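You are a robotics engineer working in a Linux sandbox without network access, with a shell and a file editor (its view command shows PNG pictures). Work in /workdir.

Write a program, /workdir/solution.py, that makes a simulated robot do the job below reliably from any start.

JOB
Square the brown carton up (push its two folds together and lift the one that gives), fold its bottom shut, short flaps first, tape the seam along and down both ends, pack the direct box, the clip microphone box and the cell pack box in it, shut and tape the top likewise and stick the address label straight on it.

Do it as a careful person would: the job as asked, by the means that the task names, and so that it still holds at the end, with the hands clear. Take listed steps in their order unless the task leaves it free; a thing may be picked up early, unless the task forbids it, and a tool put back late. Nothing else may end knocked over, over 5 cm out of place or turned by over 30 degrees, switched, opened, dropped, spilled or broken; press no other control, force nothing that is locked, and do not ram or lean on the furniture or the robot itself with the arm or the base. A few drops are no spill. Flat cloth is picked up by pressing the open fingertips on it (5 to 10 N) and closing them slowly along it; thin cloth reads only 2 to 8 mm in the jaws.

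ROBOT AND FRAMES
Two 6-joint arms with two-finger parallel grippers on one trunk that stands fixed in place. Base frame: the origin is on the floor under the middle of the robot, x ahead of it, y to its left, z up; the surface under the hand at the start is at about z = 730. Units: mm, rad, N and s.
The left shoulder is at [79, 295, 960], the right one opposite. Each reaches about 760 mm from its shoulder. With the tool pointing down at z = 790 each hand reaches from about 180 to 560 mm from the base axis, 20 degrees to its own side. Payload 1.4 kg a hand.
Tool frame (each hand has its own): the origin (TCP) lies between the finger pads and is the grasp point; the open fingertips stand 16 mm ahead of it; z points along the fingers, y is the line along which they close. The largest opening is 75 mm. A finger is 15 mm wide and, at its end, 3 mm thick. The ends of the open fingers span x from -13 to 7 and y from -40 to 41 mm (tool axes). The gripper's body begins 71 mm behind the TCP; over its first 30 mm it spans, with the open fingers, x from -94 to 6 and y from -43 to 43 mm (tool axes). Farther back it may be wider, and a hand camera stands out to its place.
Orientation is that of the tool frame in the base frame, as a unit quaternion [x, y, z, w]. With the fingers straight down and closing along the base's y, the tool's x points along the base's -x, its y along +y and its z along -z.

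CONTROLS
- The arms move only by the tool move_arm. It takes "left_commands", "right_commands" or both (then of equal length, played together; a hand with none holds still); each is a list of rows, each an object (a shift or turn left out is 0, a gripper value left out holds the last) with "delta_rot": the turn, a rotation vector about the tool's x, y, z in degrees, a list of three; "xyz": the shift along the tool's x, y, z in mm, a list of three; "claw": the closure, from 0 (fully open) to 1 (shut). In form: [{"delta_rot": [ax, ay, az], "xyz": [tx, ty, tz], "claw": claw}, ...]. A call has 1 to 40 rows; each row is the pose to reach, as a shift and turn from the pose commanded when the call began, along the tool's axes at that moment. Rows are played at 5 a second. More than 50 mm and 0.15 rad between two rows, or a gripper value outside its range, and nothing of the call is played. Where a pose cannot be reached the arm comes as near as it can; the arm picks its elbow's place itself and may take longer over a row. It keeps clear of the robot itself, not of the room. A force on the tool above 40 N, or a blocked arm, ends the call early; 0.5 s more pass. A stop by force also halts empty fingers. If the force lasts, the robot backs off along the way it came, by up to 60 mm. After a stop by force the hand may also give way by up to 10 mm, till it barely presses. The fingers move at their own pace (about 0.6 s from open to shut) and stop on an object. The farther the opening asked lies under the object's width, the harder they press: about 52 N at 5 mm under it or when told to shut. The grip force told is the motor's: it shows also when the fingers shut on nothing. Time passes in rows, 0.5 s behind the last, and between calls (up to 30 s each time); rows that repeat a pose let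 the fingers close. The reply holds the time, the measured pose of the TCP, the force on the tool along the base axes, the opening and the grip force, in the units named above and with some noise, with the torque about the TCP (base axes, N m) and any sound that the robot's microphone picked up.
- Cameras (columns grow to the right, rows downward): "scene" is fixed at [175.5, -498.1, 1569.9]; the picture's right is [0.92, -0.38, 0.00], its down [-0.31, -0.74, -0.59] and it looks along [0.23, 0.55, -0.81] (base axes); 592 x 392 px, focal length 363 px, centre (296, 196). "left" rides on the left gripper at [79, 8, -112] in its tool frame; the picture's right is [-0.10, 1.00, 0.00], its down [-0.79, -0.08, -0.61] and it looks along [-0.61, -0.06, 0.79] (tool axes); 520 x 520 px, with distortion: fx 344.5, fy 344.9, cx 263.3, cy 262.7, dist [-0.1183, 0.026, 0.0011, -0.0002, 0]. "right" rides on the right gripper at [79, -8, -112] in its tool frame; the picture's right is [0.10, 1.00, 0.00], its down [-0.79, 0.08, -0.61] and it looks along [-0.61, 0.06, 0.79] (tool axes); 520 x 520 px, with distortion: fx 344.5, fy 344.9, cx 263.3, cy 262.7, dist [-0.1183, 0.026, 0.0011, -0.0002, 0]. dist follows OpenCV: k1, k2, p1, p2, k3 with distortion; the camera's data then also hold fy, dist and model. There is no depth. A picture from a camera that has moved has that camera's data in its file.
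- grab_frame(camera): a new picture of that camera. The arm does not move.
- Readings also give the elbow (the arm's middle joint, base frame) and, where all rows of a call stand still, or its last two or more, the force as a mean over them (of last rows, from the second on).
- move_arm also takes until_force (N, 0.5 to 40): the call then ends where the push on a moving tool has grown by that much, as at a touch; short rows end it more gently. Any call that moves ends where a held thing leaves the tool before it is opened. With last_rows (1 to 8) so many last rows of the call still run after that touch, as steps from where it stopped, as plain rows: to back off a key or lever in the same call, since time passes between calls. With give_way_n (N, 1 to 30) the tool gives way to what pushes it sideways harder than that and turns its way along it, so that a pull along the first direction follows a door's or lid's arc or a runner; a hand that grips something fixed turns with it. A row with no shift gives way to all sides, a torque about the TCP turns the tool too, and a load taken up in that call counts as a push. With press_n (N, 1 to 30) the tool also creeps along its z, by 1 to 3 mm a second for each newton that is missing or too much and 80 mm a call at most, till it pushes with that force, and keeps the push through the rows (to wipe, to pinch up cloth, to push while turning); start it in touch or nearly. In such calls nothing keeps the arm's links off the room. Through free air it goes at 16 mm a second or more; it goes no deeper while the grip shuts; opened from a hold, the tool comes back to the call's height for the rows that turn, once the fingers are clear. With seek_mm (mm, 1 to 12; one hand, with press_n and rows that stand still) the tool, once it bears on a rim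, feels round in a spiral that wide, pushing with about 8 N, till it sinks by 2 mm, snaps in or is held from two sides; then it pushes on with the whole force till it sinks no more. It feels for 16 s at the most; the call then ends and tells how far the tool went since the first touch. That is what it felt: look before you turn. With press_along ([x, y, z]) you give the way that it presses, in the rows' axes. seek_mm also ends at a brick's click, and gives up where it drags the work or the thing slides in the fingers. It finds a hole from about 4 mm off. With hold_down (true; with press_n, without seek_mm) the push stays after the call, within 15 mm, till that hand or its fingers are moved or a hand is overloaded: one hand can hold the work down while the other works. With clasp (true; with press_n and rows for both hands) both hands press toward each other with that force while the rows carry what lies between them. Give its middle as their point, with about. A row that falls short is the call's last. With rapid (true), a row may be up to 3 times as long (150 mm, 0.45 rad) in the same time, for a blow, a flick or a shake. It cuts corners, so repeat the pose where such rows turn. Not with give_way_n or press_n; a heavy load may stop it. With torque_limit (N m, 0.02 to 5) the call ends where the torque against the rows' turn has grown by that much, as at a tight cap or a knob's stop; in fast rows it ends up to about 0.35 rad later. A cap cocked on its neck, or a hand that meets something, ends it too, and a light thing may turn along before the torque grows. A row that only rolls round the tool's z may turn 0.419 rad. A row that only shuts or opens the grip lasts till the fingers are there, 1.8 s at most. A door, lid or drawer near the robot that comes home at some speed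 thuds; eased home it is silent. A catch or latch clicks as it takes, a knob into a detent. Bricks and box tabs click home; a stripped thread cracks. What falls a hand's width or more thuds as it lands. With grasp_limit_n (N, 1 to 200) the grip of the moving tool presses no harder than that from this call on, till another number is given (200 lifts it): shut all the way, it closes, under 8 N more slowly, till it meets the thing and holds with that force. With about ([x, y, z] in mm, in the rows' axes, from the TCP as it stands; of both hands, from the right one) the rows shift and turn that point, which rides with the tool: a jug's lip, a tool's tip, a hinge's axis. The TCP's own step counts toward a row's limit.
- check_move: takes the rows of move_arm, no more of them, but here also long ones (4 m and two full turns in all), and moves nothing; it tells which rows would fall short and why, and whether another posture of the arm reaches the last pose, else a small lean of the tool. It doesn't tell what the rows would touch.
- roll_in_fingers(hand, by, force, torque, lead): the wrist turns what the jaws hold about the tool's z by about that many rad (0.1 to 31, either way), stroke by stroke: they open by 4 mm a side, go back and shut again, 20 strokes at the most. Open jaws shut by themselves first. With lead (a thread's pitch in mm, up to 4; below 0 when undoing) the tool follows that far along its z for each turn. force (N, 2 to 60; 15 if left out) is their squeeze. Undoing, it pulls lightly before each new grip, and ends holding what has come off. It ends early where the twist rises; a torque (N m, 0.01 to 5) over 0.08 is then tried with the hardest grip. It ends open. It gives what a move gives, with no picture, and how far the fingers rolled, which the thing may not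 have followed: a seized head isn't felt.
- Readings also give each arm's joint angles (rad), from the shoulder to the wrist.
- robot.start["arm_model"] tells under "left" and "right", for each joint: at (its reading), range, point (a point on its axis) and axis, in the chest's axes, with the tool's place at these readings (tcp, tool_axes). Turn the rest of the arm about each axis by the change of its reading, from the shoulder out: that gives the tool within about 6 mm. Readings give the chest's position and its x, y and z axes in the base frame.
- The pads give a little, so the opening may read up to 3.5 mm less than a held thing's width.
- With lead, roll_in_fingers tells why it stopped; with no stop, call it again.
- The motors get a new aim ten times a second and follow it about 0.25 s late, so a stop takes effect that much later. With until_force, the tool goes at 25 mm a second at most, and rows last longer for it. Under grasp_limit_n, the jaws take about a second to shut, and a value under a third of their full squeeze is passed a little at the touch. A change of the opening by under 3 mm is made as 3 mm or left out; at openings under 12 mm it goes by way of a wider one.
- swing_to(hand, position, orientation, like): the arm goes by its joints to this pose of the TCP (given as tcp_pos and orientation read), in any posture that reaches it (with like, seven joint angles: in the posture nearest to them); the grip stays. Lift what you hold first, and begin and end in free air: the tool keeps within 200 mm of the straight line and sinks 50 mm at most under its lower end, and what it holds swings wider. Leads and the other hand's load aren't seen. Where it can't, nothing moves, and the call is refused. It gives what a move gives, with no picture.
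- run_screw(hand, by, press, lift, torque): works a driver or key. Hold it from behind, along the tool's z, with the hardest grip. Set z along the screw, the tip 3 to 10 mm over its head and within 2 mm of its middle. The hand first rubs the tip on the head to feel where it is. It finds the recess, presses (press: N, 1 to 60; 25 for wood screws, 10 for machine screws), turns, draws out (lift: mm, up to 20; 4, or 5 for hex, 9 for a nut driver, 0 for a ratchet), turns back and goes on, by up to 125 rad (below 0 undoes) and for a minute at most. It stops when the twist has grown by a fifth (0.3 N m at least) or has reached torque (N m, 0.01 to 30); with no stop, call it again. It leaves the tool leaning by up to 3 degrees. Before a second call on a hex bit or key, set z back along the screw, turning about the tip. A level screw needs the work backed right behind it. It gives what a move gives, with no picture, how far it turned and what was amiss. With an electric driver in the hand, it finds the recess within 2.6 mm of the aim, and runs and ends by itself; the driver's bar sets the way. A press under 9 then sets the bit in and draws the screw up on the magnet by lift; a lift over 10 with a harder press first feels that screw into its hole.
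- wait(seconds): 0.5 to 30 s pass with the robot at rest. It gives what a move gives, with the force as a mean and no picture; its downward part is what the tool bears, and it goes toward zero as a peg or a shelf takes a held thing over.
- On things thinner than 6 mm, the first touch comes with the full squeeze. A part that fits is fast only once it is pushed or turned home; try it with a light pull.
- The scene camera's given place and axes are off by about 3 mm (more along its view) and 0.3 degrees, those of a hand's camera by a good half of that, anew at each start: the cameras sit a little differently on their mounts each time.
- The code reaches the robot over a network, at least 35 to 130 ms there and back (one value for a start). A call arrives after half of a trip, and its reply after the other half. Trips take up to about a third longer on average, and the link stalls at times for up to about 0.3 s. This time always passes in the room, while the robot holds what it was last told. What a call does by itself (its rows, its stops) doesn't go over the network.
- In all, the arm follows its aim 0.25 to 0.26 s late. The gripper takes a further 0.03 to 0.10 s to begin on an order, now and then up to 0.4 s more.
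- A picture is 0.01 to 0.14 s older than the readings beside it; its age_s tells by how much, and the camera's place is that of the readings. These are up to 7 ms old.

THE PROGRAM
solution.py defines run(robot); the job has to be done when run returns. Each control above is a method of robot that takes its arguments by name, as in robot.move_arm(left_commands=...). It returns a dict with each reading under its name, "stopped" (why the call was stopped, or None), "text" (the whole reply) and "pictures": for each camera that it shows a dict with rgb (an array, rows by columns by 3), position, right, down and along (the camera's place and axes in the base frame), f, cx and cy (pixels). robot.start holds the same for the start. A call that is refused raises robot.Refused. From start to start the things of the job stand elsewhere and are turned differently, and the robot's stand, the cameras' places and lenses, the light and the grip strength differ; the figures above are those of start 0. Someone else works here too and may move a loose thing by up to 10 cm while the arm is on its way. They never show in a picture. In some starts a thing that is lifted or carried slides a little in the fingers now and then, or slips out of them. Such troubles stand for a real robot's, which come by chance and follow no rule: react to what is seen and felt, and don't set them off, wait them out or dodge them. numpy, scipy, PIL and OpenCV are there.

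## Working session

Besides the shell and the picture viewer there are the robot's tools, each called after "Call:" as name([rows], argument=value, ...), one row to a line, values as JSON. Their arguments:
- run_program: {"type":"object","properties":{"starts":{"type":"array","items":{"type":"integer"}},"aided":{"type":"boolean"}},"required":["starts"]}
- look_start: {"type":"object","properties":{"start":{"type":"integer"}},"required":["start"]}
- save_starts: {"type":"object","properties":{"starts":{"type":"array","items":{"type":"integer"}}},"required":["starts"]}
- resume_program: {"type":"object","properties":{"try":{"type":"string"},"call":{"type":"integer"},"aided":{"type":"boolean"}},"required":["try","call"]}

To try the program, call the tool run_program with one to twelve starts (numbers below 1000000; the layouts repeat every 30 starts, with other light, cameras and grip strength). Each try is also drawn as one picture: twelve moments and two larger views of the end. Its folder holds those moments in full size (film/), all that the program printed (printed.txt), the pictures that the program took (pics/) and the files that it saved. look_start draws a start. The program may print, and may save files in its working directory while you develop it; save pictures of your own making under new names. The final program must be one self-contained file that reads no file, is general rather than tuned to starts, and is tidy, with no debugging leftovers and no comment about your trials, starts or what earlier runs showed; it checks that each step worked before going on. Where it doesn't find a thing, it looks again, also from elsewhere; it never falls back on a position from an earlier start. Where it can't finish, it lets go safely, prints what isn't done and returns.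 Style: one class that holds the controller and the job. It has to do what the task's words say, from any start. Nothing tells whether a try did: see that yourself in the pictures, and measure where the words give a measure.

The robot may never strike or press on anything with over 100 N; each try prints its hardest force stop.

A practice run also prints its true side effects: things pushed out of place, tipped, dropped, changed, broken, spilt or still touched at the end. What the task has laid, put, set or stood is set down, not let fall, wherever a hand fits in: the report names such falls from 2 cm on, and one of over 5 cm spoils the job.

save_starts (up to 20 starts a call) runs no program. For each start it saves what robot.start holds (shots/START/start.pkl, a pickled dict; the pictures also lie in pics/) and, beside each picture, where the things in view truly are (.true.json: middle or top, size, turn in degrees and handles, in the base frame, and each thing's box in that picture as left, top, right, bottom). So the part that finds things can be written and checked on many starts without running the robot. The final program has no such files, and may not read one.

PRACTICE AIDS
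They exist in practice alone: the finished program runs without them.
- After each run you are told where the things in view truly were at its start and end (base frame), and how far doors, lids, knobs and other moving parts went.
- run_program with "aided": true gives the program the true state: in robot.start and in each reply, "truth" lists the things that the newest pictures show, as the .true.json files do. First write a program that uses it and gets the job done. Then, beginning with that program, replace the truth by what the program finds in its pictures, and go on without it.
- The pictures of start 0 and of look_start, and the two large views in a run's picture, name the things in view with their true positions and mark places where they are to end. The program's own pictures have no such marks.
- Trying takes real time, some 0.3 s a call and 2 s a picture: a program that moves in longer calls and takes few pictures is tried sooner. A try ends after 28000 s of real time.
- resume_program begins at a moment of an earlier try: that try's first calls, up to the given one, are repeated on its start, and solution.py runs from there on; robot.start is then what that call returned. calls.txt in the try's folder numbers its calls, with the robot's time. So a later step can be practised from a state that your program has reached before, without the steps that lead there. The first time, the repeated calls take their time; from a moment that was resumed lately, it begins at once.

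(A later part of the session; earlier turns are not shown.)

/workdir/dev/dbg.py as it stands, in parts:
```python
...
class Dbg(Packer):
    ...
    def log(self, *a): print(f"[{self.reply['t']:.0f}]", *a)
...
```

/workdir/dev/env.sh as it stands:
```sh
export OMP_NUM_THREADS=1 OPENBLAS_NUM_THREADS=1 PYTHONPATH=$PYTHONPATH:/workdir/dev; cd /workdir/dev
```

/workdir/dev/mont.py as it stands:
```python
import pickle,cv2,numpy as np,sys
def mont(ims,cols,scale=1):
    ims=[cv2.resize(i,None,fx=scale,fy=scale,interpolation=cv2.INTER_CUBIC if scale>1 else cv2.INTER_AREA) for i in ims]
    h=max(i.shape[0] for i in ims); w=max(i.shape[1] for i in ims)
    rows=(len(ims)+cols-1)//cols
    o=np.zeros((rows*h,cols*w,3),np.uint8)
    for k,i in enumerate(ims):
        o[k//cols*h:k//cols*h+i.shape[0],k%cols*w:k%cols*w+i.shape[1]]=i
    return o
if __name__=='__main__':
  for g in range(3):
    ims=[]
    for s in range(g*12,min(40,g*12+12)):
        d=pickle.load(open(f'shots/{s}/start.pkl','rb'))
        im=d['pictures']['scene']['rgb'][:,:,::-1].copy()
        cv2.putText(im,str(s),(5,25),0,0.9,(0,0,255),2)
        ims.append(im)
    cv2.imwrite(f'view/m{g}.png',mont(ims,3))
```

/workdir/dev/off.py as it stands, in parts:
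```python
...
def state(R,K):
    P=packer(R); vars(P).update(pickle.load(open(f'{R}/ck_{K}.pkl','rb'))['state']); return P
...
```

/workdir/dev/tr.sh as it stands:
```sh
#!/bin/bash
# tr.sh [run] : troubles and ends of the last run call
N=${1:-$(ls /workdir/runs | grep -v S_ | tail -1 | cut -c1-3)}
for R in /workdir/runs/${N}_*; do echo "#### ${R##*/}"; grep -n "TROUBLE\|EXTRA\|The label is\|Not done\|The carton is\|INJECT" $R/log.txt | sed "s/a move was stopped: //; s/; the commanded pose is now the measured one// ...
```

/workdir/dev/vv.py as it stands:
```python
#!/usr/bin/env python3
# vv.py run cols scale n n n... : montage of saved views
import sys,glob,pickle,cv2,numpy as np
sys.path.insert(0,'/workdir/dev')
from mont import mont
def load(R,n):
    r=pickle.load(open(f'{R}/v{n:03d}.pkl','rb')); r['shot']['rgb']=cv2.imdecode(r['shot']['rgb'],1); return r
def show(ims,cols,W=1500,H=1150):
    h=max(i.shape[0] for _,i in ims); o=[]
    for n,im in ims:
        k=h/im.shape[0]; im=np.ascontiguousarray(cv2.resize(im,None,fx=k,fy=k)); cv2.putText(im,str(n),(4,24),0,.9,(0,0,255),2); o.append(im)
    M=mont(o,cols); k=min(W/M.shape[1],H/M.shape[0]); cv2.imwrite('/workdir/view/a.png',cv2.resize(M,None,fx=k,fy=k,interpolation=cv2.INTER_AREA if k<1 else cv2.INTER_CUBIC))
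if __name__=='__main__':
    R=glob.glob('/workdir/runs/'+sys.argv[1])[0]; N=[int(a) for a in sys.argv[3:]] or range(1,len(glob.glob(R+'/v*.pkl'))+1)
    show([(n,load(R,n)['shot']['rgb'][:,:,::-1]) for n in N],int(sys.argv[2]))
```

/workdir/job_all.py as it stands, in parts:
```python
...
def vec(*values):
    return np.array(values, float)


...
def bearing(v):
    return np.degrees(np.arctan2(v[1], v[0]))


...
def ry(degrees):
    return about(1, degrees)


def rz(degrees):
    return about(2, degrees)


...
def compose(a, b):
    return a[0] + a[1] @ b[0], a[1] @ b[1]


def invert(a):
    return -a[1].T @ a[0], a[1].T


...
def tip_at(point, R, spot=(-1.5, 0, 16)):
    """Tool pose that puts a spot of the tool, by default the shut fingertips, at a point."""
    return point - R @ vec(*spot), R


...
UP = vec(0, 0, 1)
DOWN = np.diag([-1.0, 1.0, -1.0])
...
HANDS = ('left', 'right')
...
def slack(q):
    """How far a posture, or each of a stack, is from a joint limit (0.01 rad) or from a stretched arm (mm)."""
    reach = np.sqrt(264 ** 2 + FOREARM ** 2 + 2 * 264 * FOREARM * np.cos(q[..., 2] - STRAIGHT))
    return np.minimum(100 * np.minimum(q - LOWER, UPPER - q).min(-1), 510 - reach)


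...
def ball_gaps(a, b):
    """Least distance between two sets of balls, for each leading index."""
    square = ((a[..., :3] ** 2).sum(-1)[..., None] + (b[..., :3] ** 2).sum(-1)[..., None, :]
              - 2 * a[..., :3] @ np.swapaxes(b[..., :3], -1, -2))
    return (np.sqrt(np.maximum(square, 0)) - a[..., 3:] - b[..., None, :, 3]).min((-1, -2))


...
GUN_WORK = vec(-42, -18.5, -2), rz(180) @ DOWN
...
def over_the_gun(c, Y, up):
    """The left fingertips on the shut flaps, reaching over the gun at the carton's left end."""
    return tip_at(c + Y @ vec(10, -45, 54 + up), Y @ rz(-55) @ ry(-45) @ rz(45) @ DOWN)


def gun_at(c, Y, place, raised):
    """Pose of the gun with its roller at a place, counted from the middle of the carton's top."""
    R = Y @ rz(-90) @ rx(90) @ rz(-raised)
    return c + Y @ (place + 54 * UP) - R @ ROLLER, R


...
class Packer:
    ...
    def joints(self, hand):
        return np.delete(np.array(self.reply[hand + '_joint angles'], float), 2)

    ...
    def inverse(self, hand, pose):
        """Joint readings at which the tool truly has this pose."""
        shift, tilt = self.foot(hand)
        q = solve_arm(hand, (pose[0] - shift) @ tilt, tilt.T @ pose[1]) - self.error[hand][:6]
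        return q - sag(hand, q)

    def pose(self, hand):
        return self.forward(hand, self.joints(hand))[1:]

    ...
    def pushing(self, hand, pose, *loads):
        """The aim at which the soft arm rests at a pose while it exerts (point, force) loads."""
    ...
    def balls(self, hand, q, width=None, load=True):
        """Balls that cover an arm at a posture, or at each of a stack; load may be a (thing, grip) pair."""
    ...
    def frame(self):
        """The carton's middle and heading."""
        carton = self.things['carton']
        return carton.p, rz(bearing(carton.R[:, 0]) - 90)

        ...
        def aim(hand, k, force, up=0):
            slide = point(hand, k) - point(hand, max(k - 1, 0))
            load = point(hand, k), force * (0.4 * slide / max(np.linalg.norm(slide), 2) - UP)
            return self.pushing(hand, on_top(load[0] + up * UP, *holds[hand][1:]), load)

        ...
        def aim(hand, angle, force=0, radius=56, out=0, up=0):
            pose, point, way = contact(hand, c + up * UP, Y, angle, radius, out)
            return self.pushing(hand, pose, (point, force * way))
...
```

Call:
run_program(starts=[61,62,43,47,49,51], aided=true)

```text
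start 61: the program ran to its end; ended at 1059 s after 622 calls; force stops 0; side effects: none; picture: runs/083_start61/film.png
truly, at the start (base frame, mm): brown carton middle [422.0, -107.0, 732.0], turned 0.0 degrees; direct box middle [501.0, 58.0, 748.0], turned -10.0 degrees; brown carton inside top [422.0, -151.0, 803.0], turned 0.0 degrees; clip microphone box middle [306.0, 127.0, 746.0], turned -127.0 degrees; cell pack box middle [489.0, 185.0, 745.0], turned -161.0 degrees; address label middle [644.0, 152.0, 805.0], turned -113.0 degrees; brown carton left wall middle [392.0, -107.0, 738.0], turned to 2.0 degrees (shut 90.0, open 0.0); brown carton left bottom flap middle [392.0, -189.0, 738.0], turned to 0.0 degrees (shut 90.0, open 0.0); brown carton front bottom flap middle [423.0, -193.0, 732.0], turned to 0.0 degrees (shut 90.0, open 0.0); brown carton left top flap middle [392.0, -24.0, 738.0], turned to 0.0 degrees (shut 90.0, open 0.0); brown carton front top flap middle [422.0, -20.0, 732.0], turned to 0.0 degrees (shut 90.0, open 0.0); brown carton back wall middle [562.0, -106.0, 741.0], turned to 178.0 degrees (shut 90.0, open 0.0); brown carton back bottom flap middle [562.0, -193.0, 741.0], turned to 0.0 degrees (shut 90.0, open 0.0); brown carton back top flap middle [562.0, -20.0, 741.0], turned to 0.0 degrees (shut 90.0, open 0.0); blue tape gun middle [462.0, -462.0, 759.0], turned 31.0 degrees
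truly, at the end (base frame, mm): brown carton middle [492.0, -147.0, 782.0], turned -99.0 degrees; address label middle [644.0, 152.0, 805.0], turned -113.0 degrees
truly, parts that move: brown carton left wall turns from 90 (shut) to 0 (open) degrees: 2 at the start, 2 to 135 on the way, 87.2 at the end; brown carton left bottom flap turns from 90 (shut) to 0 (open) degrees: 0 at the start, 0 to 147 on the way, 89.7 at the end; brown carton front bottom flap turns from 90 (shut) to 0 (open) degrees: 0 at the start, 0 to 90 on the way, 90 at the end; brown carton left top flap turns from 90 (shut) to 0 (open) degrees: 0 at the start, -74 to 145.3 on the way, 90 at the end; brown carton front top flap turns from 90 (shut) to 0 (open) degrees: 0 at the start, -1.4 to 90.4 on the way, 90.3 at the end; brown carton back wall turns from 90 (shut) to 0 (open) degrees: 178 at the start, 45 to 178 on the way, 92.8 at the end; brown carton back bottom flap turns from 90 (shut) to 0 (open) degrees: 0 at the start, -1.4 to 90.3 on the way, 90 at the end; brown carton back top flap turns from 90 (shut) to 0 (open) degrees: 0 at the start, -0.1 to 90.2 on the way, 90.2 at the end

start 62: the program ran to its end; ended at 1204 s after 668 calls; force stops 0; side effects: none; picture: runs/083_start62/film.png
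truly, at the start (base frame, mm): brown carton middle [375.0, -211.0, 732.0], turned 63.0 degrees; direct box middle [496.0, 145.0, 748.0], turned -172.0 degrees; brown carton inside top [414.0, -232.0, 803.0], turned 63.0 degrees; clip microphone box middle [360.0, 142.0, 746.0], turned 49.0 degrees; cell pack box middle [607.0, -166.0, 745.0], turned 123.0 degrees; address label middle [635.0, 45.0, 805.0], turned -108.0 degrees; brown carton left top flap middle [287.0, -200.0, 738.0], turned to 0.0 degrees (shut 90.0, open 0.0); brown carton left wall middle [361.0, -238.0, 738.0], turned to 2.0 degrees (shut 90.0, open 0.0); brown carton front top flap middle [298.0, -172.0, 732.0], turned to 0.0 degrees (shut 90.0, open 0.0); brown carton left bottom flap middle [434.0, -276.0, 738.0], turned to 0.0 degrees (shut 90.0, open 0.0); brown carton front bottom flap middle [451.0, -251.0, 732.0], turned to 0.0 degrees (shut 90.0, open 0.0); brown carton back wall middle [439.0, -87.0, 741.0], turned to 178.0 degrees (shut 90.0, open 0.0); brown carton back top flap middle [362.0, -47.0, 741.0], turned to 0.0 degrees (shut 90.0, open 0.0); brown carton back bottom flap middle [515.0, -127.0, 741.0], turned to 0.0 degrees (shut 90.0, open 0.0); blue tape gun middle [485.0, -507.0, 759.0], turned 11.0 degrees
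truly, at the end (base frame, mm): brown carton middle [498.0, -119.0, 782.0], turned -94.0 degrees; direct box middle [383.0, -122.0, 755.0], turned 89.0 degrees; address label middle [387.0, -120.0, 835.0], turned 178.0 degrees
truly, parts that move: brown carton left top flap turns from 90 (shut) to 0 (open) degrees: 0 at the start, -74.9 to 146.7 on the way, 90 at the end; brown carton left wall turns from 90 (shut) to 0 (open) degrees: 2 at the start, 2 to 135 on the way, 87.2 at the end; brown carton front top flap turns from 90 (shut) to 0 (open) degrees: 0 at the start, -1.4 to 90.3 on the way, 90.2 at the end; brown carton left bottom flap turns from 90 (shut) to 0 (open) degrees: 0 at the start, 0 to 147.7 on the way, 89.7 at the end; brown carton front bottom flap turns from 90 (shut) to 0 (open) degrees: 0 at the start, 0 to 90.3 on the way, 90 at the end; brown carton back wall turns from 90 (shut) to 0 (open) degrees: 178 at the start, 45 to 178 on the way, 92.8 at the end; brown carton back top flap turns from 90 (shut) to 0 (open) degrees: 0 at the start, 0 to 90.4 on the way, 90.3 at the end; brown carton back bottom flap turns from 90 (shut) to 0 (open) degrees: 0 at the start, -1.4 to 90.3 on the way, 90 at the end

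start 43: the program ran to its end; ended at 1205 s after 666 calls; force stops 0; side effects: none; picture: runs/083_start43/film.png
truly, at the start (base frame, mm): direct box middle [438.0, -60.0, 748.0], turned -179.0 degrees; brown carton inside top [455.0, -220.0, 803.0], turned -96.0 degrees; clip microphone box middle [414.0, 84.0, 746.0], turned 46.0 degrees; cell pack box middle [601.0, 45.0, 745.0], turned -2.0 degrees; address label middle [721.0, -46.0, 805.0], turned -90.0 degrees; brown carton back bottom flap middle [399.0, -354.0, 741.0], turned to 0.0 degrees (shut 90.0, open 0.0); brown carton front bottom flap middle [413.0, -215.0, 732.0], turned to 0.0 degrees (shut 90.0, open 0.0); brown carton back wall middle [485.0, -363.0, 741.0], turned to 178.0 degrees (shut 90.0, open 0.0); brown carton left bottom flap middle [420.0, -186.0, 738.0], turned to 0.0 degrees (shut 90.0, open 0.0); brown carton left wall middle [502.0, -194.0, 738.0], turned to 2.0 degrees (shut 90.0, open 0.0); brown carton back top flap middle [570.0, -373.0, 741.0], turned to 0.0 degrees (shut 90.0, open 0.0); brown carton front top flap middle [585.0, -233.0, 732.0], turned to 0.0 degrees (shut 90.0, open 0.0); brown carton left top flap middle [584.0, -203.0, 738.0], turned to 0.0 degrees (shut 90.0, open 0.0); blue tape gun middle [562.0, -622.0, 759.0], turned 10.0 degrees
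truly, at the end (base frame, mm): brown carton middle [506.0, -111.0, 782.0], turned -94.0 degrees; address label middle [396.0, -111.0, 835.0], turned 176.0 degrees
truly, parts that move: brown carton back bottom flap turns from 90 (shut) to 0 (open) degrees: 0 at the start, -1.4 to 90.4 on the way, 90.1 at the end; brown carton front bottom flap turns from 90 (shut) to 0 (open) degrees: 0 at the start, 0 to 90.4 on the way, 90 at the end; brown carton back wall turns from 90 (shut) to 0 (open) degrees: 178 at the start, 45 to 178 on the way, 92.8 at the end; brown carton left bottom flap turns from 90 (shut) to 0 (open) degrees: 0 at the start, 0 to 147.4 on the way, 89.7 at the end; brown carton left wall turns from 90 (shut) to 0 (open) degrees: 2 at the start, 2 to 135 on the way, 87.2 at the end; brown carton back top flap turns from 90 (shut) to 0 (open) degrees: 0 at the start, 0 to 90.4 on the way, 90.3 at the end; brown carton front top flap turns from 90 (shut) to 0 (open) degrees: 0 at the start, -1.5 to 90.3 on the way, 90.2 at the end; brown carton left top flap turns from 90 (shut) to 0 (open) degrees: 0 at the start, -73.6 to 145.7 on the way, 90 at the end
solution.py:2463: UserWarning: Optimal rotation is not uniquely or poorly defined for the given sets of vectors.
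  R = Rotation.align_vectors(Q - Q.mean(0), M - M.mean(0))[0].as_matrix(); return Q.mean(0) - R @ M.mean(0), R, s

start 47: the program ran to its end; ended at 969 s after 552 calls; force stops 0; side effects: none; picture: runs/083_start47/film.png
truly, at the start (base frame, mm): brown carton middle [397.0, -239.0, 732.0], turned -6.0 degrees; direct box middle [473.0, 82.0, 748.0], turned 82.0 degrees; brown carton inside top [392.0, -284.0, 803.0], turned -6.0 degrees; clip microphone box middle [375.0, 55.0, 746.0], turned 99.0 degrees; cell pack box middle [451.0, -54.0, 745.0], turned -3.0 degrees; address label middle [571.0, 57.0, 805.0], turned -86.0 degrees; brown carton left wall middle [367.0, -236.0, 738.0], turned to 2.0 degrees (shut 90.0, open 0.0); brown carton left bottom flap middle [358.0, -318.0, 738.0], turned to 0.0 degrees (shut 90.0, open 0.0); brown carton front bottom flap middle [388.0, -325.0, 732.0], turned to 0.0 degrees (shut 90.0, open 0.0); brown carton left top flap middle [377.0, -154.0, 738.0], turned to 0.0 degrees (shut 90.0, open 0.0); brown carton front top flap middle [407.0, -153.0, 732.0], turned to 0.0 degrees (shut 90.0, open 0.0); brown carton back wall middle [536.0, -255.0, 741.0], turned to 178.0 degrees (shut 90.0, open 0.0); brown carton back bottom flap middle [527.0, -341.0, 741.0], turned to 0.0 degrees (shut 90.0, open 0.0); brown carton back top flap middle [546.0, -169.0, 741.0], turned to 0.0 degrees (shut 90.0, open 0.0); blue tape gun middle [494.0, -592.0, 759.0], turned 29.0 degrees
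truly, at the end (base frame, mm): clip microphone box middle [440.0, -152.0, 753.0], turned 86.0 degrees; address label middle [571.0, 57.0, 805.0], turned -86.0 degrees
truly, parts that move: brown carton left wall turns from 90 (shut) to 0 (open) degrees: 2 at the start, 2 to 135 on the way, 87.3 at the end; brown carton left bottom flap turns from 90 (shut) to 0 (open) degrees: 0 at the start, 0 to 148 on the way, 89.8 at the end; brown carton front bottom flap turns from 90 (shut) to 0 (open) degrees: 0 at the start, 0 to 90.4 on the way, 90 at the end; brown carton left top flap turns from 90 (shut) to 0 (open) degrees: 0 at the start, -73.3 to 146.6 on the way, 88.8 at the end; brown carton front top flap turns from 90 (shut) to 0 (open) degrees: 0 at the start, -1.5 to 90.3 on the way, 53.2 at the end; brown carton back wall turns from 90 (shut) to 0 (open) degrees: 178 at the start, 45 to 178 on the way, 92.7 at the end; brown carton back bottom flap turns from 90 (shut) to 0 (open) degrees: 0 at the start, -1.4 to 90.3 on the way, 90 at the end; brown carton back top flap turns from 90 (shut) to 0 (open) degrees: 0 at the start, -0.1 to 90.3 on the way, 53.2 at the end

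start 49: the program ran to its end; ended at 1121 s after 617 calls; force stops 0; side effects: none; picture: runs/083_start49/film.png
truly, at the start (base frame, mm): brown carton middle [470.0, -167.0, 732.0], turned -74.0 degrees; direct box middle [503.0, 94.0, 748.0], turned 171.0 degrees; brown carton inside top [427.0, -179.0, 803.0], turned -74.0 degrees; clip microphone box middle [401.0, 42.0, 746.0], turned 97.0 degrees; cell pack box middle [650.0, 32.0, 745.0], turned -141.0 degrees; address label middle [745.0, 45.0, 805.0], turned -94.0 degrees; brown carton left bottom flap middle [382.0, -161.0, 738.0], turned to 0.0 degrees (shut 90.0, open 0.0); brown carton front bottom flap middle [387.0, -191.0, 732.0], turned to 0.0 degrees (shut 90.0, open 0.0); brown carton left wall middle [461.0, -138.0, 738.0], turned to 2.0 degrees (shut 90.0, open 0.0); brown carton back bottom flap middle [425.0, -325.0, 741.0], turned to 0.0 degrees (shut 90.0, open 0.0); brown carton right bottom flap middle [438.0, -353.0, 734.0], turned to -0.0 degrees (shut 90.0, open 0.0); brown carton left top flap middle [541.0, -115.0, 738.0], turned to 0.0 degrees (shut 90.0, open 0.0); brown carton back wall middle [508.0, -301.0, 741.0], turned to 178.0 degrees (shut 90.0, open 0.0); brown carton front top flap middle [553.0, -143.0, 732.0], turned to 0.0 degrees (shut 90.0, open 0.0); brown carton right wall middle [517.0, -330.0, 734.0], turned to 2.0 degrees (shut 90.0, open 0.0); brown carton back top flap middle [591.0, -277.0, 741.0], turned to 0.0 degrees (shut 90.0, open 0.0)
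truly, at the end (base frame, mm): brown carton middle [510.0, -121.0, 782.0], turned -93.0 degrees; address label middle [415.0, -129.0, 835.0], turned 176.0 degrees
truly, parts that move: brown carton left bottom flap turns from 90 (shut) to 0 (open) degrees: 0 at the start, 0 to 148.7 on the way, 89.7 at the end; brown carton front bottom flap turns from 90 (shut) to 0 (open) degrees: 0 at the start, 0 to 90.4 on the way, 90 at the end; brown carton left wall turns from 90 (shut) to 0 (open) degrees: 2 at the start, 2 to 135 on the way, 87.2 at the end; brown carton back bottom flap turns from 90 (shut) to 0 (open) degrees: 0 at the start, -1.4 to 90.3 on the way, 90 at the end; brown carton right bottom flap turns from 90 (shut) to 0 (open) degrees: -0 at the start, -0 to 146.4 on the way, 89.7 at the end; brown carton left top flap turns from 90 (shut) to 0 (open) degrees: 0 at the start, -73.3 to 146.4 on the way, 89.9 at the end; brown carton back wall turns from 90 (shut) to 0 (open) degrees: 178 at the start, 45 to 178 on the way, 92.8 at the end; brown carton front top flap turns from 90 (shut) to 0 (open) degrees: 0 at the start, -1.5 to 90.3 on the way, 90.2 at the end

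start 51: the program ran to its end; ended at 619 s after 375 calls; force stops 0; side effects: none; picture: runs/083_start51/film.png
truly, at the start (base frame, mm): brown carton middle [502.0, -213.0, 732.0], turned -65.0 degrees; direct box middle [486.0, 46.0, 748.0], turned 158.0 degrees; brown carton inside top [462.0, -232.0, 803.0], turned -65.0 degrees; clip microphone box middle [503.0, 144.0, 746.0], turned 165.0 degrees; cell pack box middle [702.0, 64.0, 745.0], turned 6.0 degrees; address label middle [666.0, -70.0, 805.0], turned -93.0 degrees; brown carton left bottom flap middle [415.0, -220.0, 738.0], turned to 0.0 degrees (shut 90.0, open 0.0); brown carton front bottom flap middle [424.0, -249.0, 732.0], turned to 0.0 degrees (shut 90.0, open 0.0); brown carton left wall middle [489.0, -186.0, 738.0], turned to 2.0 degrees (shut 90.0, open 0.0); brown carton back bottom flap middle [482.0, -376.0, 741.0], turned to 0.0 degrees (shut 90.0, open 0.0); brown carton left top flap middle [564.0, -151.0, 738.0], turned to 0.0 degrees (shut 90.0, open 0.0); brown carton back wall middle [561.0, -340.0, 741.0], turned to 178.0 degrees (shut 90.0, open 0.0); brown carton front top flap middle [580.0, -177.0, 732.0], turned to 0.0 degrees (shut 90.0, open 0.0); brown carton back top flap middle [639.0, -304.0, 741.0], turned to 0.0 degrees (shut 90.0, open 0.0); label feeder middle [704.0, -72.0, 767.0], turned -93.0 degrees
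truly, at the end (base frame, mm): brown carton middle [352.0, -117.0, 851.0], turned -93.0 degrees; direct box middle [398.0, 289.0, 748.0], turned -180.0 degrees; brown carton inside top [424.0, -121.0, 896.0], turned -93.0 degrees; clip microphone box middle [521.0, 259.0, 746.0], turned 92.0 degrees; cell pack box middle [702.0, 64.0, 745.0], turned 6.0 degrees; address label middle [666.0, -70.0, 805.0], turned -93.0 degrees
truly, parts that move: brown carton left bottom flap turns from 90 (shut) to 0 (open) degrees: 0 at the start, 0 to 147.6 on the way, 89.4 at the end; brown carton front bottom flap turns from 90 (shut) to 0 (open) degrees: 0 at the start, 0 to 90.3 on the way, 53.1 at the end; brown carton left wall turns from 90 (shut) to 0 (open) degrees: 2 at the start, 2 to 135 on the way, 92.5 at the end; brown carton back bottom flap turns from 90 (shut) to 0 (open) degrees: 0 at the start, -1.4 to 90.3 on the way, 53.1 at the end; brown carton left top flap turns from 90 (shut) to 0 (open) degrees: 0 at the start, 0 to 0 on the way, 0 at the end; brown carton back wall turns from 90 (shut) to 0 (open) degrees: 178 at the start, 45 to 178 on the way, 87.5 at the end; brown carton front top flap turns from 90 (shut) to 0 (open) degrees: 0 at the start, 0 to 0.9 on the way, 0.3 at the end; brown carton back top flap turns from 90 (shut) to 0 (open) degrees: 0 at the start, -0.1 to 0.4 on the way, 0 at the end
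```

```bash
cd /workdir; dev/tr.sh
```

```text
#### 083_start43
135:The label is 0 degrees off the line of the seam.
141:The carton is packed, shut, taped and labelled.
#### 083_start47
117:[915] TROUBLE stopped in row 12 (right hand): the held thing left the tool [shut, tape, travel, follow, play]
126:[947] TROUBLE there is no place for the gun [shut, tape, ready_gun]
133:[952] TROUBLE there is no place for the gun [shut, tape, ready_gun]
140:[956] TROUBLE there is no place for the gun [shut, tape, ready_gun]
147:[961] TROUBLE there is no place for the gun [shut, tape, ready_gun]
154:[966] TROUBLE there is no place for the gun [shut, tape, ready_gun]
#### 083_start49
127:The label is 1 degrees off the line of the seam.
134:The carton is packed, shut, taped and labelled.
#### 083_start51
49:[454] TROUBLE stopped in row 25 (right hand): the held thing left the tool [shut_bottom, shut, tape, travel, follow, play]
70:[549] TROUBLE stopped in row 4 (right hand): the held thing left the tool [shut_bottom, shut, tape, travel, follow, play]
83:[579] TROUBLE stopped in row 10 (right hand): the held thing left the tool [shut_bottom, shut, tape, travel, follow, play]
94:[598] TROUBLE there is no place for the gun [shut_bottom, shut, tape, ready_gun]
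103:[608] TROUBLE there is no place for the gun [shut_bottom, shut, tape, ready_gun]
112:[618] TROUBLE there is no place for the gun [shut_bottom, shut, tape, ready_gun]
#### 083_start61
118:[960] EXTRA {left hand out of reach: row 8 (row 8: the arm would meet the other arm; short by 6.0 mm and 0.017 rad)} [tape, lay_tape, move]
119:[960] TROUBLE the left hand has not come to its aim [shut, tape, lay_tape, move]
122:[962] EXTRA {left hand out of reach: row 3 (row 3: the arm would meet the other arm; short by 13.0 mm and 0.052 rad)} [recover, let_go, back_off, move]
125:[963] EXTRA {left hand out of reach: row 1 (row 1: the arm would meet the other arm; short by 12.0 mm and 0.0 rad)} [recover, let_go, back_off, move]
128:[965] EXTRA {left hand out of reach: row 1 (row 1: the arm would meet the other arm; short by 10.0 mm and 0.0 rad)} [recover, let_go, back_off, move]
131:[966] EXTRA {left hand out of reach: row 1 (row 1: the arm would meet the other arm; short by 12.0 mm and 0.0 rad)} [recover, let_go, back_off, move]
134:[966] EXTRA {left hand out of reach: row 1 (row 1: the arm would meet the other arm; short by 11.0 mm and 0.0 rad)} [recover, let_go, back_off, move]
137:[968] EXTRA {left hand out of reach: row 3 (row 3: the arm would meet the other arm; short by 3.0 mm and 0.0 rad)} [recover, let_go, back_off, move]
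140:[969] EXTRA {right hand out of reach: row 1 (row 1: the arm would meet the other arm; short by 12.0 mm and 0.0 rad)} [recover, let_go, back_off, move]
142:[969] EXTRA {right hand out of reach: row 1 (row 1: the arm would meet the other arm; short by 11.0 mm and 0.0 rad)} [attempt, run, let_go, back_off, move]
143:[969] TROUBLE the right hand has not come to its aim [let_go, back_off, move]
146:[970] EXTRA {right hand out of reach: row 1 (row 1: the arm would meet the other arm; short by 13.0 mm and 0.0 rad)} [recover, let_go, back_off, move]
149:[971] EXTRA {right hand out of reach: row 1 (row 1: the arm would meet the other arm; short by 10.0 mm and 0.0 rad)} [recover, let_go, back_off, move]
152:[972] EXTRA {right hand out of reach: row 1 (row 1: the arm would meet the other arm; short by 12.0 mm and 0.0 rad)} [recover, let_go, back_off, move]
155:[973] EXTRA {right hand out of reach: row 1 (row 1: the arm would meet the other arm; short by 12.0 mm and 0.0 rad)} [recover, let_go, back_off, move]
158:[974] EXTRA {right hand out of reach: row 1 (row 1: the arm would meet the other arm; short by 12.0 mm and 0.0 rad)} [recover, let_go, back_off, move]
161:[975] EXTRA {right hand out of reach: row 1 (row 1: the arm would meet the other arm; short by 12.0 mm and 0.0 rad)} [recover, let_go, back_off, move]
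164:[976] EXTRA {right hand out of reach: row 1 (row 1: the arm would meet the other arm; short by 12.0 mm and 0.0 rad)} [recover, let_go, back_off, move]
170:[1000] TROUBLE the right hand cannot reach [448. 150. 976.] [finish, return_gun, carry_gun, take, move, posture]
181:Not done: shut and tape the top; stick the label on.
#### 083_start62
137:The label is 2 degrees off the line of the seam.
143:The carton is packed, shut, taped and labelled.
```

```bash
cd /workdir; sed -n 113,126p runs/083_start47/log.txt | cut -c1-150; echo; sed -n 45,94p runs/083_start51/log.txt | grep -v "see carton\|Trying" | cut -c1-150; echo; sed -n 108,119p runs/083_start61/log.txt | cut -c1-170
```

```text
[891] views_around
[899] take right gun
[910]  grip gun v171 m0.93 d4.3 by(0 0 0) 0deg (502 -602 790) e(3 0 2)
[914] STOP stopped in row 12 (right hand): the held thing left the tool; the commanded pose is now the measured one ['shut', 'f', 'tape', 'travel', 'f
[915] TROUBLE a move was stopped: stopped in row 12 (right hand): the held thing left the tool; the commanded pose is now the measured one ['shut', 'f
Trying to shut and tape the top: a move was stopped: stopped in row 12 (right hand): the held thing left the tool; the commanded pose is now the measu
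[915] recover
[922]  see carton s173 ok m0.98 d1.1 (424 -115 783) y-4 s88
[922] views_around
[947]  see gun l174,r175,s176 ok m0.73 d1.3 (606 -472 759)
[947]  see carton s177 ok m0.98 d1.1 (424 -115 783) y-4 s87
[947]  see carton s178 ok m0.98 d1.1 (424 -115 783) y-4 s87
[947] tape
[947] TROUBLE there is no place for the gun ['shut', 'f', 'tape', 'ready_gun']

[428] views_around
[436] take right gun
[447]  grip gun v84 m0.94 d3.6 by(0 0 0) 0deg (449 -600 790) e(4 0 2)
[452] STOP stopped in row 25 (right hand): the held thing left the tool; the commanded pose is now the measured one ['shut', 'f', 'tape', 'travel', 'f
[454] TROUBLE a move was stopped: stopped in row 25 (right hand): the held thing left the tool; the commanded pose is now the measured one ['shut_bott
[454] recover
[463] views_around
[484]  see gun l87,r88,s89 ok m0.80 d2.0 (489 -562 759)
[484] slide (423 -116 730)
[504] tape
[510] take right gun
[522]  grip gun v104 m0.94 d3.8 by(0 0 0) 0deg (484 -562 789) e(4 -3 2)
[522] set_down right (480 -530 759)
[525]  grip gun v105 m0.94 d3.8 by(0 0 0) 0deg (480 -530 791) e(1 2 3)
[531]  see gun s106,r107 ok m0.64 d1.4 (485 -533 759) e(4 -1 0) -1 tilt0
[535] take right gun
[545]  grip gun v111 m0.98 d2.9 by(-6 2 27) 6deg (486 -536 765) e(5 1 6)
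[547] STOP stopped in row 4 (right hand): the held thing left the tool; the commanded pose is now the measured one ['shut', 'f', 'tape', 'travel', 'fo
[549] TROUBLE a move was stopped: stopped in row 4 (right hand): the held thing left the tool; the commanded pose is now the measured one ['shut_botto
[549] recover
[555] views_around
[562]  see gun r114,s115 ok m0.64 d1.5 (500 -520 759)
[562] tape
[562] take right gun
[575]  grip gun v122 m0.97 d4.2 by(-1 1 4) 3deg (500 -521 792) e(6 1 6)
[577] STOP stopped in row 10 (right hand): the held thing left the tool; the commanded pose is now the measured one ['shut', 'f', 'tape', 'travel', 'f
[579] TROUBLE a move was stopped: stopped in row 10 (right hand): the held thing left the tool; the commanded pose is now the measured one ['shut_bott
[579] recover
[586] views_around
[591]  see gun r125,s126 ok m0.70 d1.8 (573 -592 759)
[591] tape
[591] views_around
[598] TROUBLE there is no place for the gun ['shut_bottom', 'shut', 'f', 'tape', 'ready_gun']

[849]  lag -0.9
[851]  lag 1.2
[871] tape
[876] take right gun
[891]  grip gun v163 m0.92 d4.3 by(0 0 0) 0deg (421 -540 789) e(-7 1 1)
[897]  grip gun v164 m0.52 d4.8 by(0 0 0) 0deg (402 -333 966) e(-9 1 4)
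[903]  see carton s165,l166 ok m0.74 d1.1 (417 -133 783) y-6 s87 e(-5 0 1)(0 0 0) a87 b?/?/90/? t89/89/53/53
[907] lay_tape
[909]  grip gun v167 m0.54 d4.7 by(0 0 0) 0deg (402 -294 933) e(-10 1 4)
[921]  grip gun v168 m0.94 d4.3 by(0 0 0) 0deg (409 -232 1005) e(-10 1 2)
[960] EXTRA {'left hand out of reach, approached as far as the arm can': 'row 8 (row 8: the arm would meet the other arm; short by 6.0 mm and 0.017 rad)'} ['f', 'tape', '
[960] TROUBLE the left hand has not come to its aim ['shut', 'f', 'tape', 'f', 'lay_tape', 'move']
```

```bash
. /workdir/dev/env.sh; cat > sc.py <<'E'
#!/usr/bin/env python3
# sc.py cols RUN:n ... : montage of saved views from several runs (n<0 counts from the end)
from vv import *
ims=[]
for a in sys.argv[2:]:
    r,N=a.split(':'); R=glob.glob('/workdir/runs/'+r.replace('_','_start'))[0]; M=len(glob.glob(R+'/v*.pkl'))
    for n in map(int,N.split(',')):
        n=n if n>0 else M+1+n; ims.append((f"{r.split('_')[1]}:{n}",load(R,n)['shot']['rgb'][:,:,::-1]))
show(ims,int(sys.argv[1]),1400,900)
E
grep -A1 "TROUBLE" ../runs/083_start51/log.txt | head -0; python3 - <<'E'
from vv import *
for r in ('083_start51','083_start47','083_start61'):
    R='/workdir/runs/'+r
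    for n in range(60,len(glob.glob(R+'/v*.pkl'))+1):
        d=load(R,n); t=d['truth'].get('blue tape gun')
        if d['camera']=='scene' and ((r[-2:]=='51' and d['reply']['t']>440) or d['reply']['t']>900): print(r[-2:],n,round(d['reply']['t']),t and (t['centre'],t['yaw'],t.get('tilt')),end='; ')
    print()
E
```

```text
51 85 454 ([480.0, -561.0, 759.0], 81.0, 0); 51 86 463 None; 51 89 484 None; 51 90 484 None; 51 91 484 None; 51 92 495 ([480.0, -561.0, 759.0], 81.0, 0); 51 95 504 None; 51 98 504 None; 51 101 510 None; 51 102 516 ([480.0, -561.0, 759.0], 81.0, 0); 51 106 531 ([481.0, -532.0, 759.0], 39.0, 0); 51 108 538 ([481.0, -532.0, 759.0], 39.0, 0); 51 111 545 ([481.0, -537.0, 759.0], 40.0, 0); 51 112 549 ([492.0, -520.0, 759.0], 48.0, 0); 51 113 555 None; 51 115 562 None; 51 116 562 None; 51 117 562 None; 51 118 562 None; 51 119 562 None; 51 120 566 ([492.0, -520.0, 759.0], 48.0, 0); 51 123 579 ([565.0, -590.0, 759.0], 93.0, 0); 51 124 586 None; 51 126 591 None; 51 127 591 None; 51 128 591 None; 51 129 591 None; 51 130 591 None; 51 132 598 None; 51 133 598 None; 51 134 601 None; 51 135 601 None; 51 136 601 None; 51 137 601 None; 51 138 601 None; 51 140 608 None; 51 141 608 None; 51 142 611 None; 51 143 611 None; 51 144 611 None; 51 145 611 None; 51 146 611 None; 51 148 618 None; 51 149 618 None; 
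47 169 903 ([499.0, -600.0, 759.0], 28.0, 0); 47 172 915 ([602.0, -471.0, 759.0], 112.0, 0); 47 173 922 None; 47 176 947 None; 47 177 947 None; 47 178 947 None; 47 179 947 None; 47 180 947 None; 47 181 952 None; 47 182 952 None; 47 183 952 None; 47 184 952 None; 47 185 952 None; 47 186 956 None; 47 187 956 None; 47 188 956 None; 47 189 956 None; 47 190 956 None; 47 191 961 None; 47 192 961 None; 47 193 961 None; 47 194 961 None; 47 195 961 None; 47 196 966 None; 47 197 966 None; 47 198 966 None; 47 199 966 None; 47 200 966 None; 
61 165 903 ([411.0, -334.0, 962.0], -99.0, 89); 61 169 960 ([454.0, 90.0, 906.0], -96.0, 90); 61 170 969 ([454.0, 90.0, 906.0], -96.0, 90); 61 171 976 ([454.0, 90.0, 906.0], -96.0, 90); 61 173 991 ([384.0, 111.0, 759.0], -29.0, 0); 61 175 1000 ([384.0, 111.0, 759.0], -29.0, 0); 61 176 1011 None; 61 179 1028 None; 61 180 1028 None; 61 181 1028 None; 61 182 1036 ([384.0, 111.0, 759.0], -29.0, 0); 61 186 1055 ([463.0, -463.0, 759.0], 32.0, 0); 61 188 1055 ([463.0, -463.0, 759.0], 32.0, 0); 
```

```bash
. /workdir/dev/env.sh; python3 - <<'E'
from vv import *
for r,N in (('083_start51',(84,104,111,122)),('083_start47',(171,)),('083_start61',(163,)),('082_start62',(95,))):
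    R='/workdir/runs/'+r
    for n in N:
        d=load(R,n); p=d['reply']; print(r[-2:],n,p['right_width'],p['right_gripper_force'],p['right_tcp_pos'],p['right_wrist_torque'],p.get('right_mean force'))
E
python3 sc.py 3 083_51:84,111,122,123 083_47:172 083_61:169; cat t6.py | head -30; cat b.py
```

```text
51 84 21.8 51.8 [428.1, -641.0, 789.5] [-0.25, 0.09, 0.01] [0.66, -0.5, -5.5]
51 104 21.8 52.4 [487.3, -637.2, 790.9] [-0.44, -0.02, 0.03] [-0.11, 0.33, -4.47]
51 111 21.4 52.1 [460.2, -571.1, 790.5] [-0.13, -0.04, 0.02] [-0.75, 0.57, -2.63]
51 122 21.8 51.6 [475.0, -560.8, 796.8] [-0.25, 0.1, 0.02] [0.26, -0.26, -5.18]
47 171 21.8 54.7 [464.1, -653.1, 795.2] [-0.23, 0.18, -0.01] [-0.5, 0.47, -4.8]
61 163 21.8 49.4 [405.4, -585.0, 793.2] [-0.23, 0.12, 0.0] [-0.05, -0.04, -5.55]
62 95 21.8 59.9 [440.2, -284.7, 1068.4] [0.16, 0.01, 0.04] [1.69, 0.17, -3.08]
def run(robot):
    d = main(robot)
    def truth():
        d.picture('scene'); p, R, s = d.carton_truth(d.seen)
        return (p, bearing(R[:, 0]) - 90) if p is not None else (np.zeros(3), 0)
    for k, (mode, lean, force, by, tw) in enumerate((('side', 50, 3, (0, 50), -40), ('side', 40, 3, (0, 40), 40), ('side', 60, 3, (30, 0), -40), ('press', 15, 3, (-30, 0), 40), ('ff', 15, 3, (0, 0), -40))):
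        d.look('carton')
        c, Y = d.frame(); by = vec(*by, 0)
        def point(hand, s): return level(c + by * s + rz(tw * (s - .5)) @ vec(0, 95 * SIDE[hand], 0), TABLE + 10)
        def at(hand, s, force, up=0, drag=0):
            pitch = 15 if hand == 'left' else 5
            R = sideways(hand, lean, pitch) if mode == 'side' else ry(-pitch) @ rx(-SIDE[hand] * lean) @ DOWN
            way = unit(point(hand, s + .01) - point(hand, s))
            return d.pushing(hand, tip_at(point(hand, s) + up * UP, R, (6, 0, 16) if mode == 'side' else (-9, 0, 16)), (point(hand, s), force * (drag * way - UP)))
        try:
            with d.keeping(*HANDS):
                for hand in HANDS: d.travel(hand, at(hand, 0, 0, 40), 0)
            d.move_both(at, (0, 0, 6), step=10)
            if mode == 'press': d.move_both(at, (0, 0, 2), step=4, hold=4, press_n=force)
            else: d.move_both(at, (0, force, -1), step=4, hold=2)
            a = truth(); t0 = {h: d.spot(h) for h in HANDS}; F = [d.reply[h + '_contact_force'] for h in HANDS]
            if mode == 'press': d.move_both(at, *[(s, 0, 2) for s in np.linspace(0, 1, 6)], step=5, hold=2, press_n=force)
            else: d.move_both(at, *[(s, force, -1, .4) for s in np.linspace(0, 1, 6)], step=5, hold=2)
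            b = truth()
            d.log(k, mode, lean, force, by[:2], tw, '-> carton', fmt(b[0] - a[0]), round(wrap(b[1] - a[1]), 1), 'miss', [fmt(d.spot(h) - t0[h] - point(h, 1) + point(h, 0)) for h in HANDS], F, [d.reply[h + '_contact_force'] for h in HANDS])
            if mode == 'press':
                for hand in HANDS: d.anchor(hand)
            d.move_both(at, (1, 0, 40), step=10)
            d.set_carton(LYING, b[0], rz(b[1]), d.things['carton'].shape)
        except Exception as e: d.log('ERR', k, str(e)[:200]); d.let_go()
#!/usr/bin/env python3
# b.py final | b.py tN [run stage] : builds solution.py
import sys,glob,base64,zlib,pickle
s=''.join(open(f).read() for f in sorted(glob.glob('/workdir/src/*.py')))
if sys.argv[1]!='final':
    s+=open('/workdir/dev/dbg.py').read()
    st='None'
    if len(sys.argv)>2:
        R=glob.glob('/workdir/runs/'+(sys.argv[2] if '_' in sys.argv[2] else f'{int(sys.argv[2]):03d}_*'))[0]; b=open(f'{R}/ck_{sys.argv[3]}.pkl','rb').read(); t=pickle.loads(b)['t']
        n=[int(l.split()[0]) for l in open(R+'/calls.txt') if l.split()[0].isdigit() and abs(float(l.split()[1])-t)<.06 and 'grab' not in l]
        print(R.split('/')[-1],'call',n); st=repr(base64.b64encode(zlib.compress(b)))
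    s+=f'\nSTATE={st}\n'+open(f'/workdir/dev/{sys.argv[1]}.py').read()
open('/workdir/solution.py','w').write(s)
```

View /workdir/view/a.png

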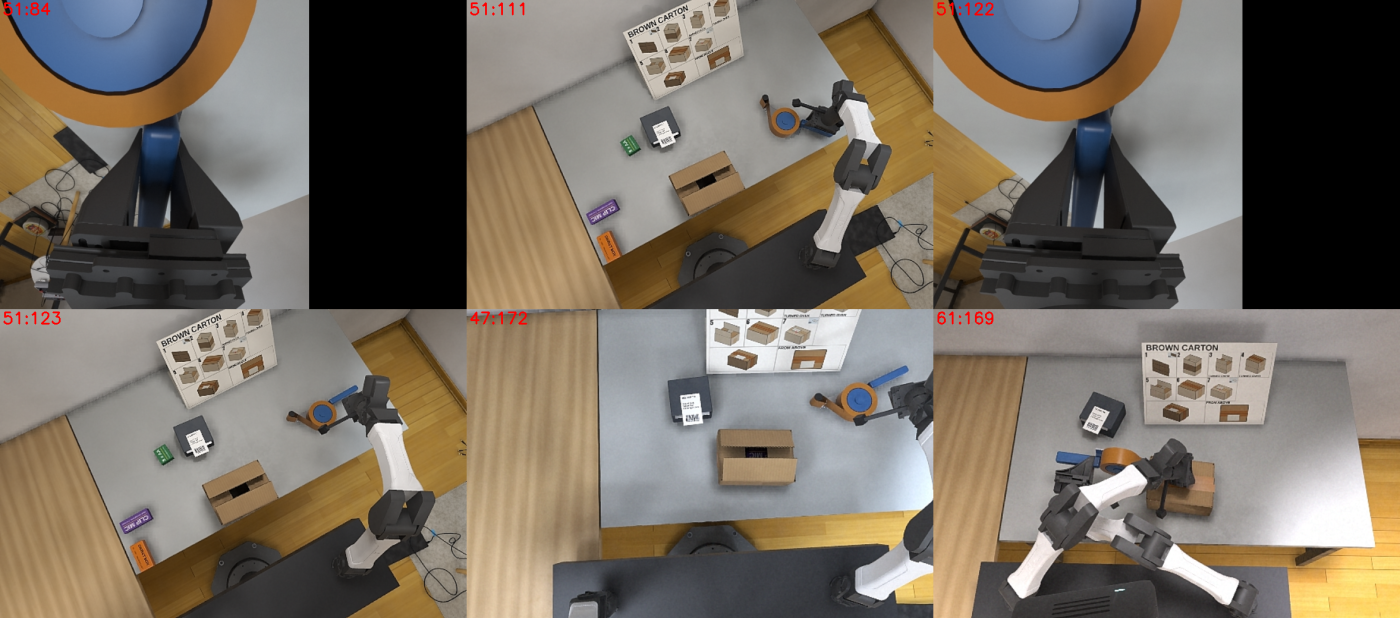

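```bash
. /workdir/dev/env.sh; cat > /tmp/a.py <<'E'
from off import *
def pair(P,ql,qr,wl=0):
    A=P.balls('left',ql,wl,None);B=P.balls('right',qr,22,None); D=np.linalg.norm(A[:,None,:3]-B[None,:,:3],axis=-1)-A[:,None,3]-B[None,:,3]
    i,j=np.unravel_index(D.argmin(),D.shape); return f'{D.min():.0f}(l{i},r{j})'
for r,K in (('083_start61','t871'),('082_start62','t473'),('083_start43',None),('083_start49',None),('083_start62',None)):
    R='/workdir/runs/'+r
    K=K or [l.split(']')[0][1:] for l in open(R+'/log.txt') if l.strip().endswith('] tape')][-1]; K=K if K[0]=='t' else 't'+K
    P=state(R,K); c,Y=P.frame(); print(r,c,bearing(Y[:,0]))
    G=lambda y,z,a: P.inverse('right',compose(gun_at(c,Y,vec(2,y,z),a),GUN_WORK))
    for up in (0,55):
        ql=P.inverse('left',over_the_gun(c,Y,up)); print('  up',up,f'slack{slack(ql):.0f}',[pair(P,ql,G(*g)) for g in ((88,12,3),(119,6,3),(116,-25,3),(119,-55,3))])
R='/workdir/runs/083_start61'; P=state(R,'t871')
for n in (169,170,171):
    P.reply=load(R,n)['reply']; print(n,pair(P,P.joints('left'),P.joints('right')),P.pose('left')[0],P.pose('right')[0])
print(np.c_[np.arange(24),P.balls('left',P.joints('left'),0,None)[:24,3]].T)
E
python3 /tmp/a.py
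```

```text
083_start61 [ 417.6 -132.5  783. ] -5.917361974040702
  up 0 slack77 ['52(l7,r6)', '67(l7,r6)', '83(l7,r5)', '91(l22,r5)']
  up 55 slack63 ['78(l7,r5)', '91(l22,r5)', '86(l22,r5)', '82(l22,r4)']
082_start62 [ 431.3 -111.8  851. ] 1.7730619228830309
  up 0 slack58 ['54(l6,r7)', '61(l6,r6)', '77(l6,r6)', '96(l6,r6)']
  up 55 slack37 ['75(l6,r6)', '76(l2,r10)', '96(l2,r8)', '101(l22,r4)']
083_start43 [ 427.6 -107.   783. ] -3.762509305252422
  up 0 slack97 ['63(l7,r6)', '83(l7,r6)', '93(l22,r5)', '82(l22,r5)']
  up 55 slack83 ['87(l22,r6)', '84(l22,r5)', '81(l22,r5)', '83(l22,r4)']
083_start49 [ 432.4 -121.7  783. ] -3.9619797607778806
  up 0 slack75 ['55(l7,r6)', '72(l7,r6)', '91(l7,r5)', '93(l22,r5)']
  up 55 slack61 ['82(l7,r6)', '94(l22,r5)', '89(l22,r5)', '88(l22,r4)']
083_start62 [ 428.8 -114.8  783. ] -3.504924636786498
  up 0 slack72 ['56(l7,r6)', '74(l7,r6)', '94(l7,r5)', '88(l22,r5)']
  up 55 slack59 ['83(l7,r6)', '90(l22,r5)', '86(l22,r5)', '86(l22,r4)']
169 54(l7,r6) [ 409.7 -162.8  846. ] [448.4 137.3 889. ]
170 68(l22,r6) [ 396.8 -137.4  884.6] [448.3 137.2 888.7]
171 68(l22,r6) [ 396.8 -137.4  884.6] [448.3 137.2 888.7]
[[ 0.  1.  2.  3.  4.  5.  6.  7.  8.  9. 10. 11. 12. 13. 14. 15. 16. 17. 18. 19. 20. 21. 22. 23.]
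 [50. 42. 42. 42. 46. 44. 44. 42. 40. 40. 40. 24. 24. 24. 24. 24. 24. 42. 42. 42. 14. 14. 22.  3.]]
```

```bash
. /workdir/dev/env.sh; cat > /tmp/a.py <<'E'
from off import *
P=state('/workdir/runs/083_start61','t871')
for h in HANDS: P.error[h][:]=0
gun=P.things['gun'],invert(GUN_WORK)
cases=[(vec(x,y,z),rz(a)) for x,y,a in((417,-133,-6),(431,-112,4),(405,-128,-5),(450,-110,0)) for z in (783,851)]
RB=[[P.balls('right',P.inverse('right',compose(gun_at(c,Y,vec(2,y,z),a),GUN_WORK)),22,gun) for y,z,a in((88,12,3),(119,6,3),(119,-55,3))] for c,Y in cases]
n0=len(P.balls('right',P.aim['right'],22,None))
def score(x,v=False):
    S=[]
    for (c,Y),RR in zip(cases,RB):
        def pose(up): return tip_at(c+Y@vec(x[0],x[1],54+up),Y@rz(x[2])@ry(-x[3])@rz(x[4])@DOWN)
        pt=c+Y@vec(x[0],x[1],54)
        Q=np.array([P.inverse('left',p) for p in (pose(0),pose(55),P.pushing('left',pose(2),(pt,-12*UP)))])
        A=P.balls('left',Q,0,None); B=np.vstack([b[:n0] for b in RR]); G=np.vstack([b[n0:] for b in RR])
        D=np.linalg.norm(A[:,:,None,:3]-B[:,:3],axis=-1)-A[:,:,None,3]-B[:,3]
        low=(A[0,23:,2]-A[0,23:,3]); S.append([D[:,:11].min()-50,D[:,11:].min()-70,slack(Q).min(),ball_gaps(A[:2],G).min()-5,(A[0,11:23,2]-A[0,11:23,3]).min()-c[2]-54-5,40+10*(low.min()-c[2]-54+1.5)])
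    S=np.array(S)
    if v: print(np.round(x),S.min(0))
    return S.min()
x=vec(10,-45,-55,45,45); b=score(x,True); rng=np.random.default_rng(0)
for x in (x,vec(30,-30,-55,45,90),vec(30,-30,-55,45,-20),vec(30,-30,-55,35,180)):
  b=score(x)
  for k in range(500):
    y=x+rng.normal(0,1,5)*vec(10,15,10,6,15)*(1 if k<250 else .4); y[:2]=np.clip(y[:2],(-20,-70),(30,20)); s=score(y)
    if s>b: x,b=y,s
  score(x,True)
E
python3 /tmp/a.py
```

```text
[ 10. -45. -55.  45.  45.] [-8.4 -3.6 31.7 24.2 19.2 15.3]
[ 30.  -0. -46.  32.  71.] [ 6.2 16.5 10.7  6.4 49.3 34.3]
[ 29.  20. -29.  29.  56.] [ 7.8 10.2  7.6  7.5 56.1 32.1]
[ 17.  11. -85.  35. -41.] [ 8.3 11.7 12.5  8.2 45.3 23.5]
[ 20.   1. -48.  30.  73.] [ 6.1 10.7  6.9  7.  52.2 36.9]
```

```bash
. /workdir/dev/env.sh; sed -n 164,181p ../runs/083_start61/log.txt | cut -c1-170; sed -i 's/ball_gaps(A\[:2\],G).min()-5/ball_gaps(A[:2],G).min()-20/; s/for x in (x,vec(30,-30,-55,45,90),vec(30,-30,-55,45,-20),vec(30,-30,-55,35,180))/for x in (vec(30,-20,-46,33,70),vec(20,-10,-85,35,-41),vec(20,-10,-70,35,10))/' /tmp/a.py; python3 /tmp/a.py
```

```text
[976] EXTRA {'right hand out of reach, approached as far as the arm can': 'row 1 (row 1: the arm would meet the other arm; short by 12.0 mm and 0.0 rad)'} ['f', 'recover'
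Trying to let go: the right hand has not come to its aim.
[976] == 8 put the tape gun back cpu43
[976]  see gun s171,r172 ok m0.85 d0.9 (442 92 909) e(-12 2 3)
[976] take right gun
[991]  see gun s173,r174 NO m0.85 d0.9 (452 205 963) e(68 94 204)
[1000] TROUBLE the right hand cannot reach [448. 150. 976.] ['finish', 'return_gun', 'carry_gun', 'f', 'take', 'move', 'posture']
Trying to put the tape gun back: the right hand cannot reach [448. 150. 976.].
[1000] recover
[1011]  see carton s176 ok m0.95 d1.3 (415 -139 783) y-9 s87
[1011] views_around
[1028]  see gun l177,r178,s179 ok m0.69 d1.3 (379 112 759)
[1028]  see carton s180 ok m0.95 d1.2 (416 -139 783) y-9 s87
[1028] take right gun
[1043]  grip gun v184 m0.90 d8.8 by(0 0 0) 0deg (379 113 788) e(-5 2 1)
[1043] set_down right (457 -459 759)
[1049]  grip gun v185 m0.81 d8.7 by(0 0 0) 0deg (458 -458 793) e(-4 4 1)
Not done: shut and tape the top; stick the label on.
[ 10. -45. -55.  45.  45.] [-8.4 -3.6 31.7  9.2 19.2 15.3]
[ 21.  -9. -40.  33.  57.] [ 0.8  3.6 11.   1.3 51.2 29. ]
[-20.  -1. -98.  33. -51.] [ 3.8  6.3 14.8  5.  53.5 28. ]
[ -4.   4. -86.  32. -52.] [ 4.2  7.3 18.8  3.7 53.6 28.5]
```

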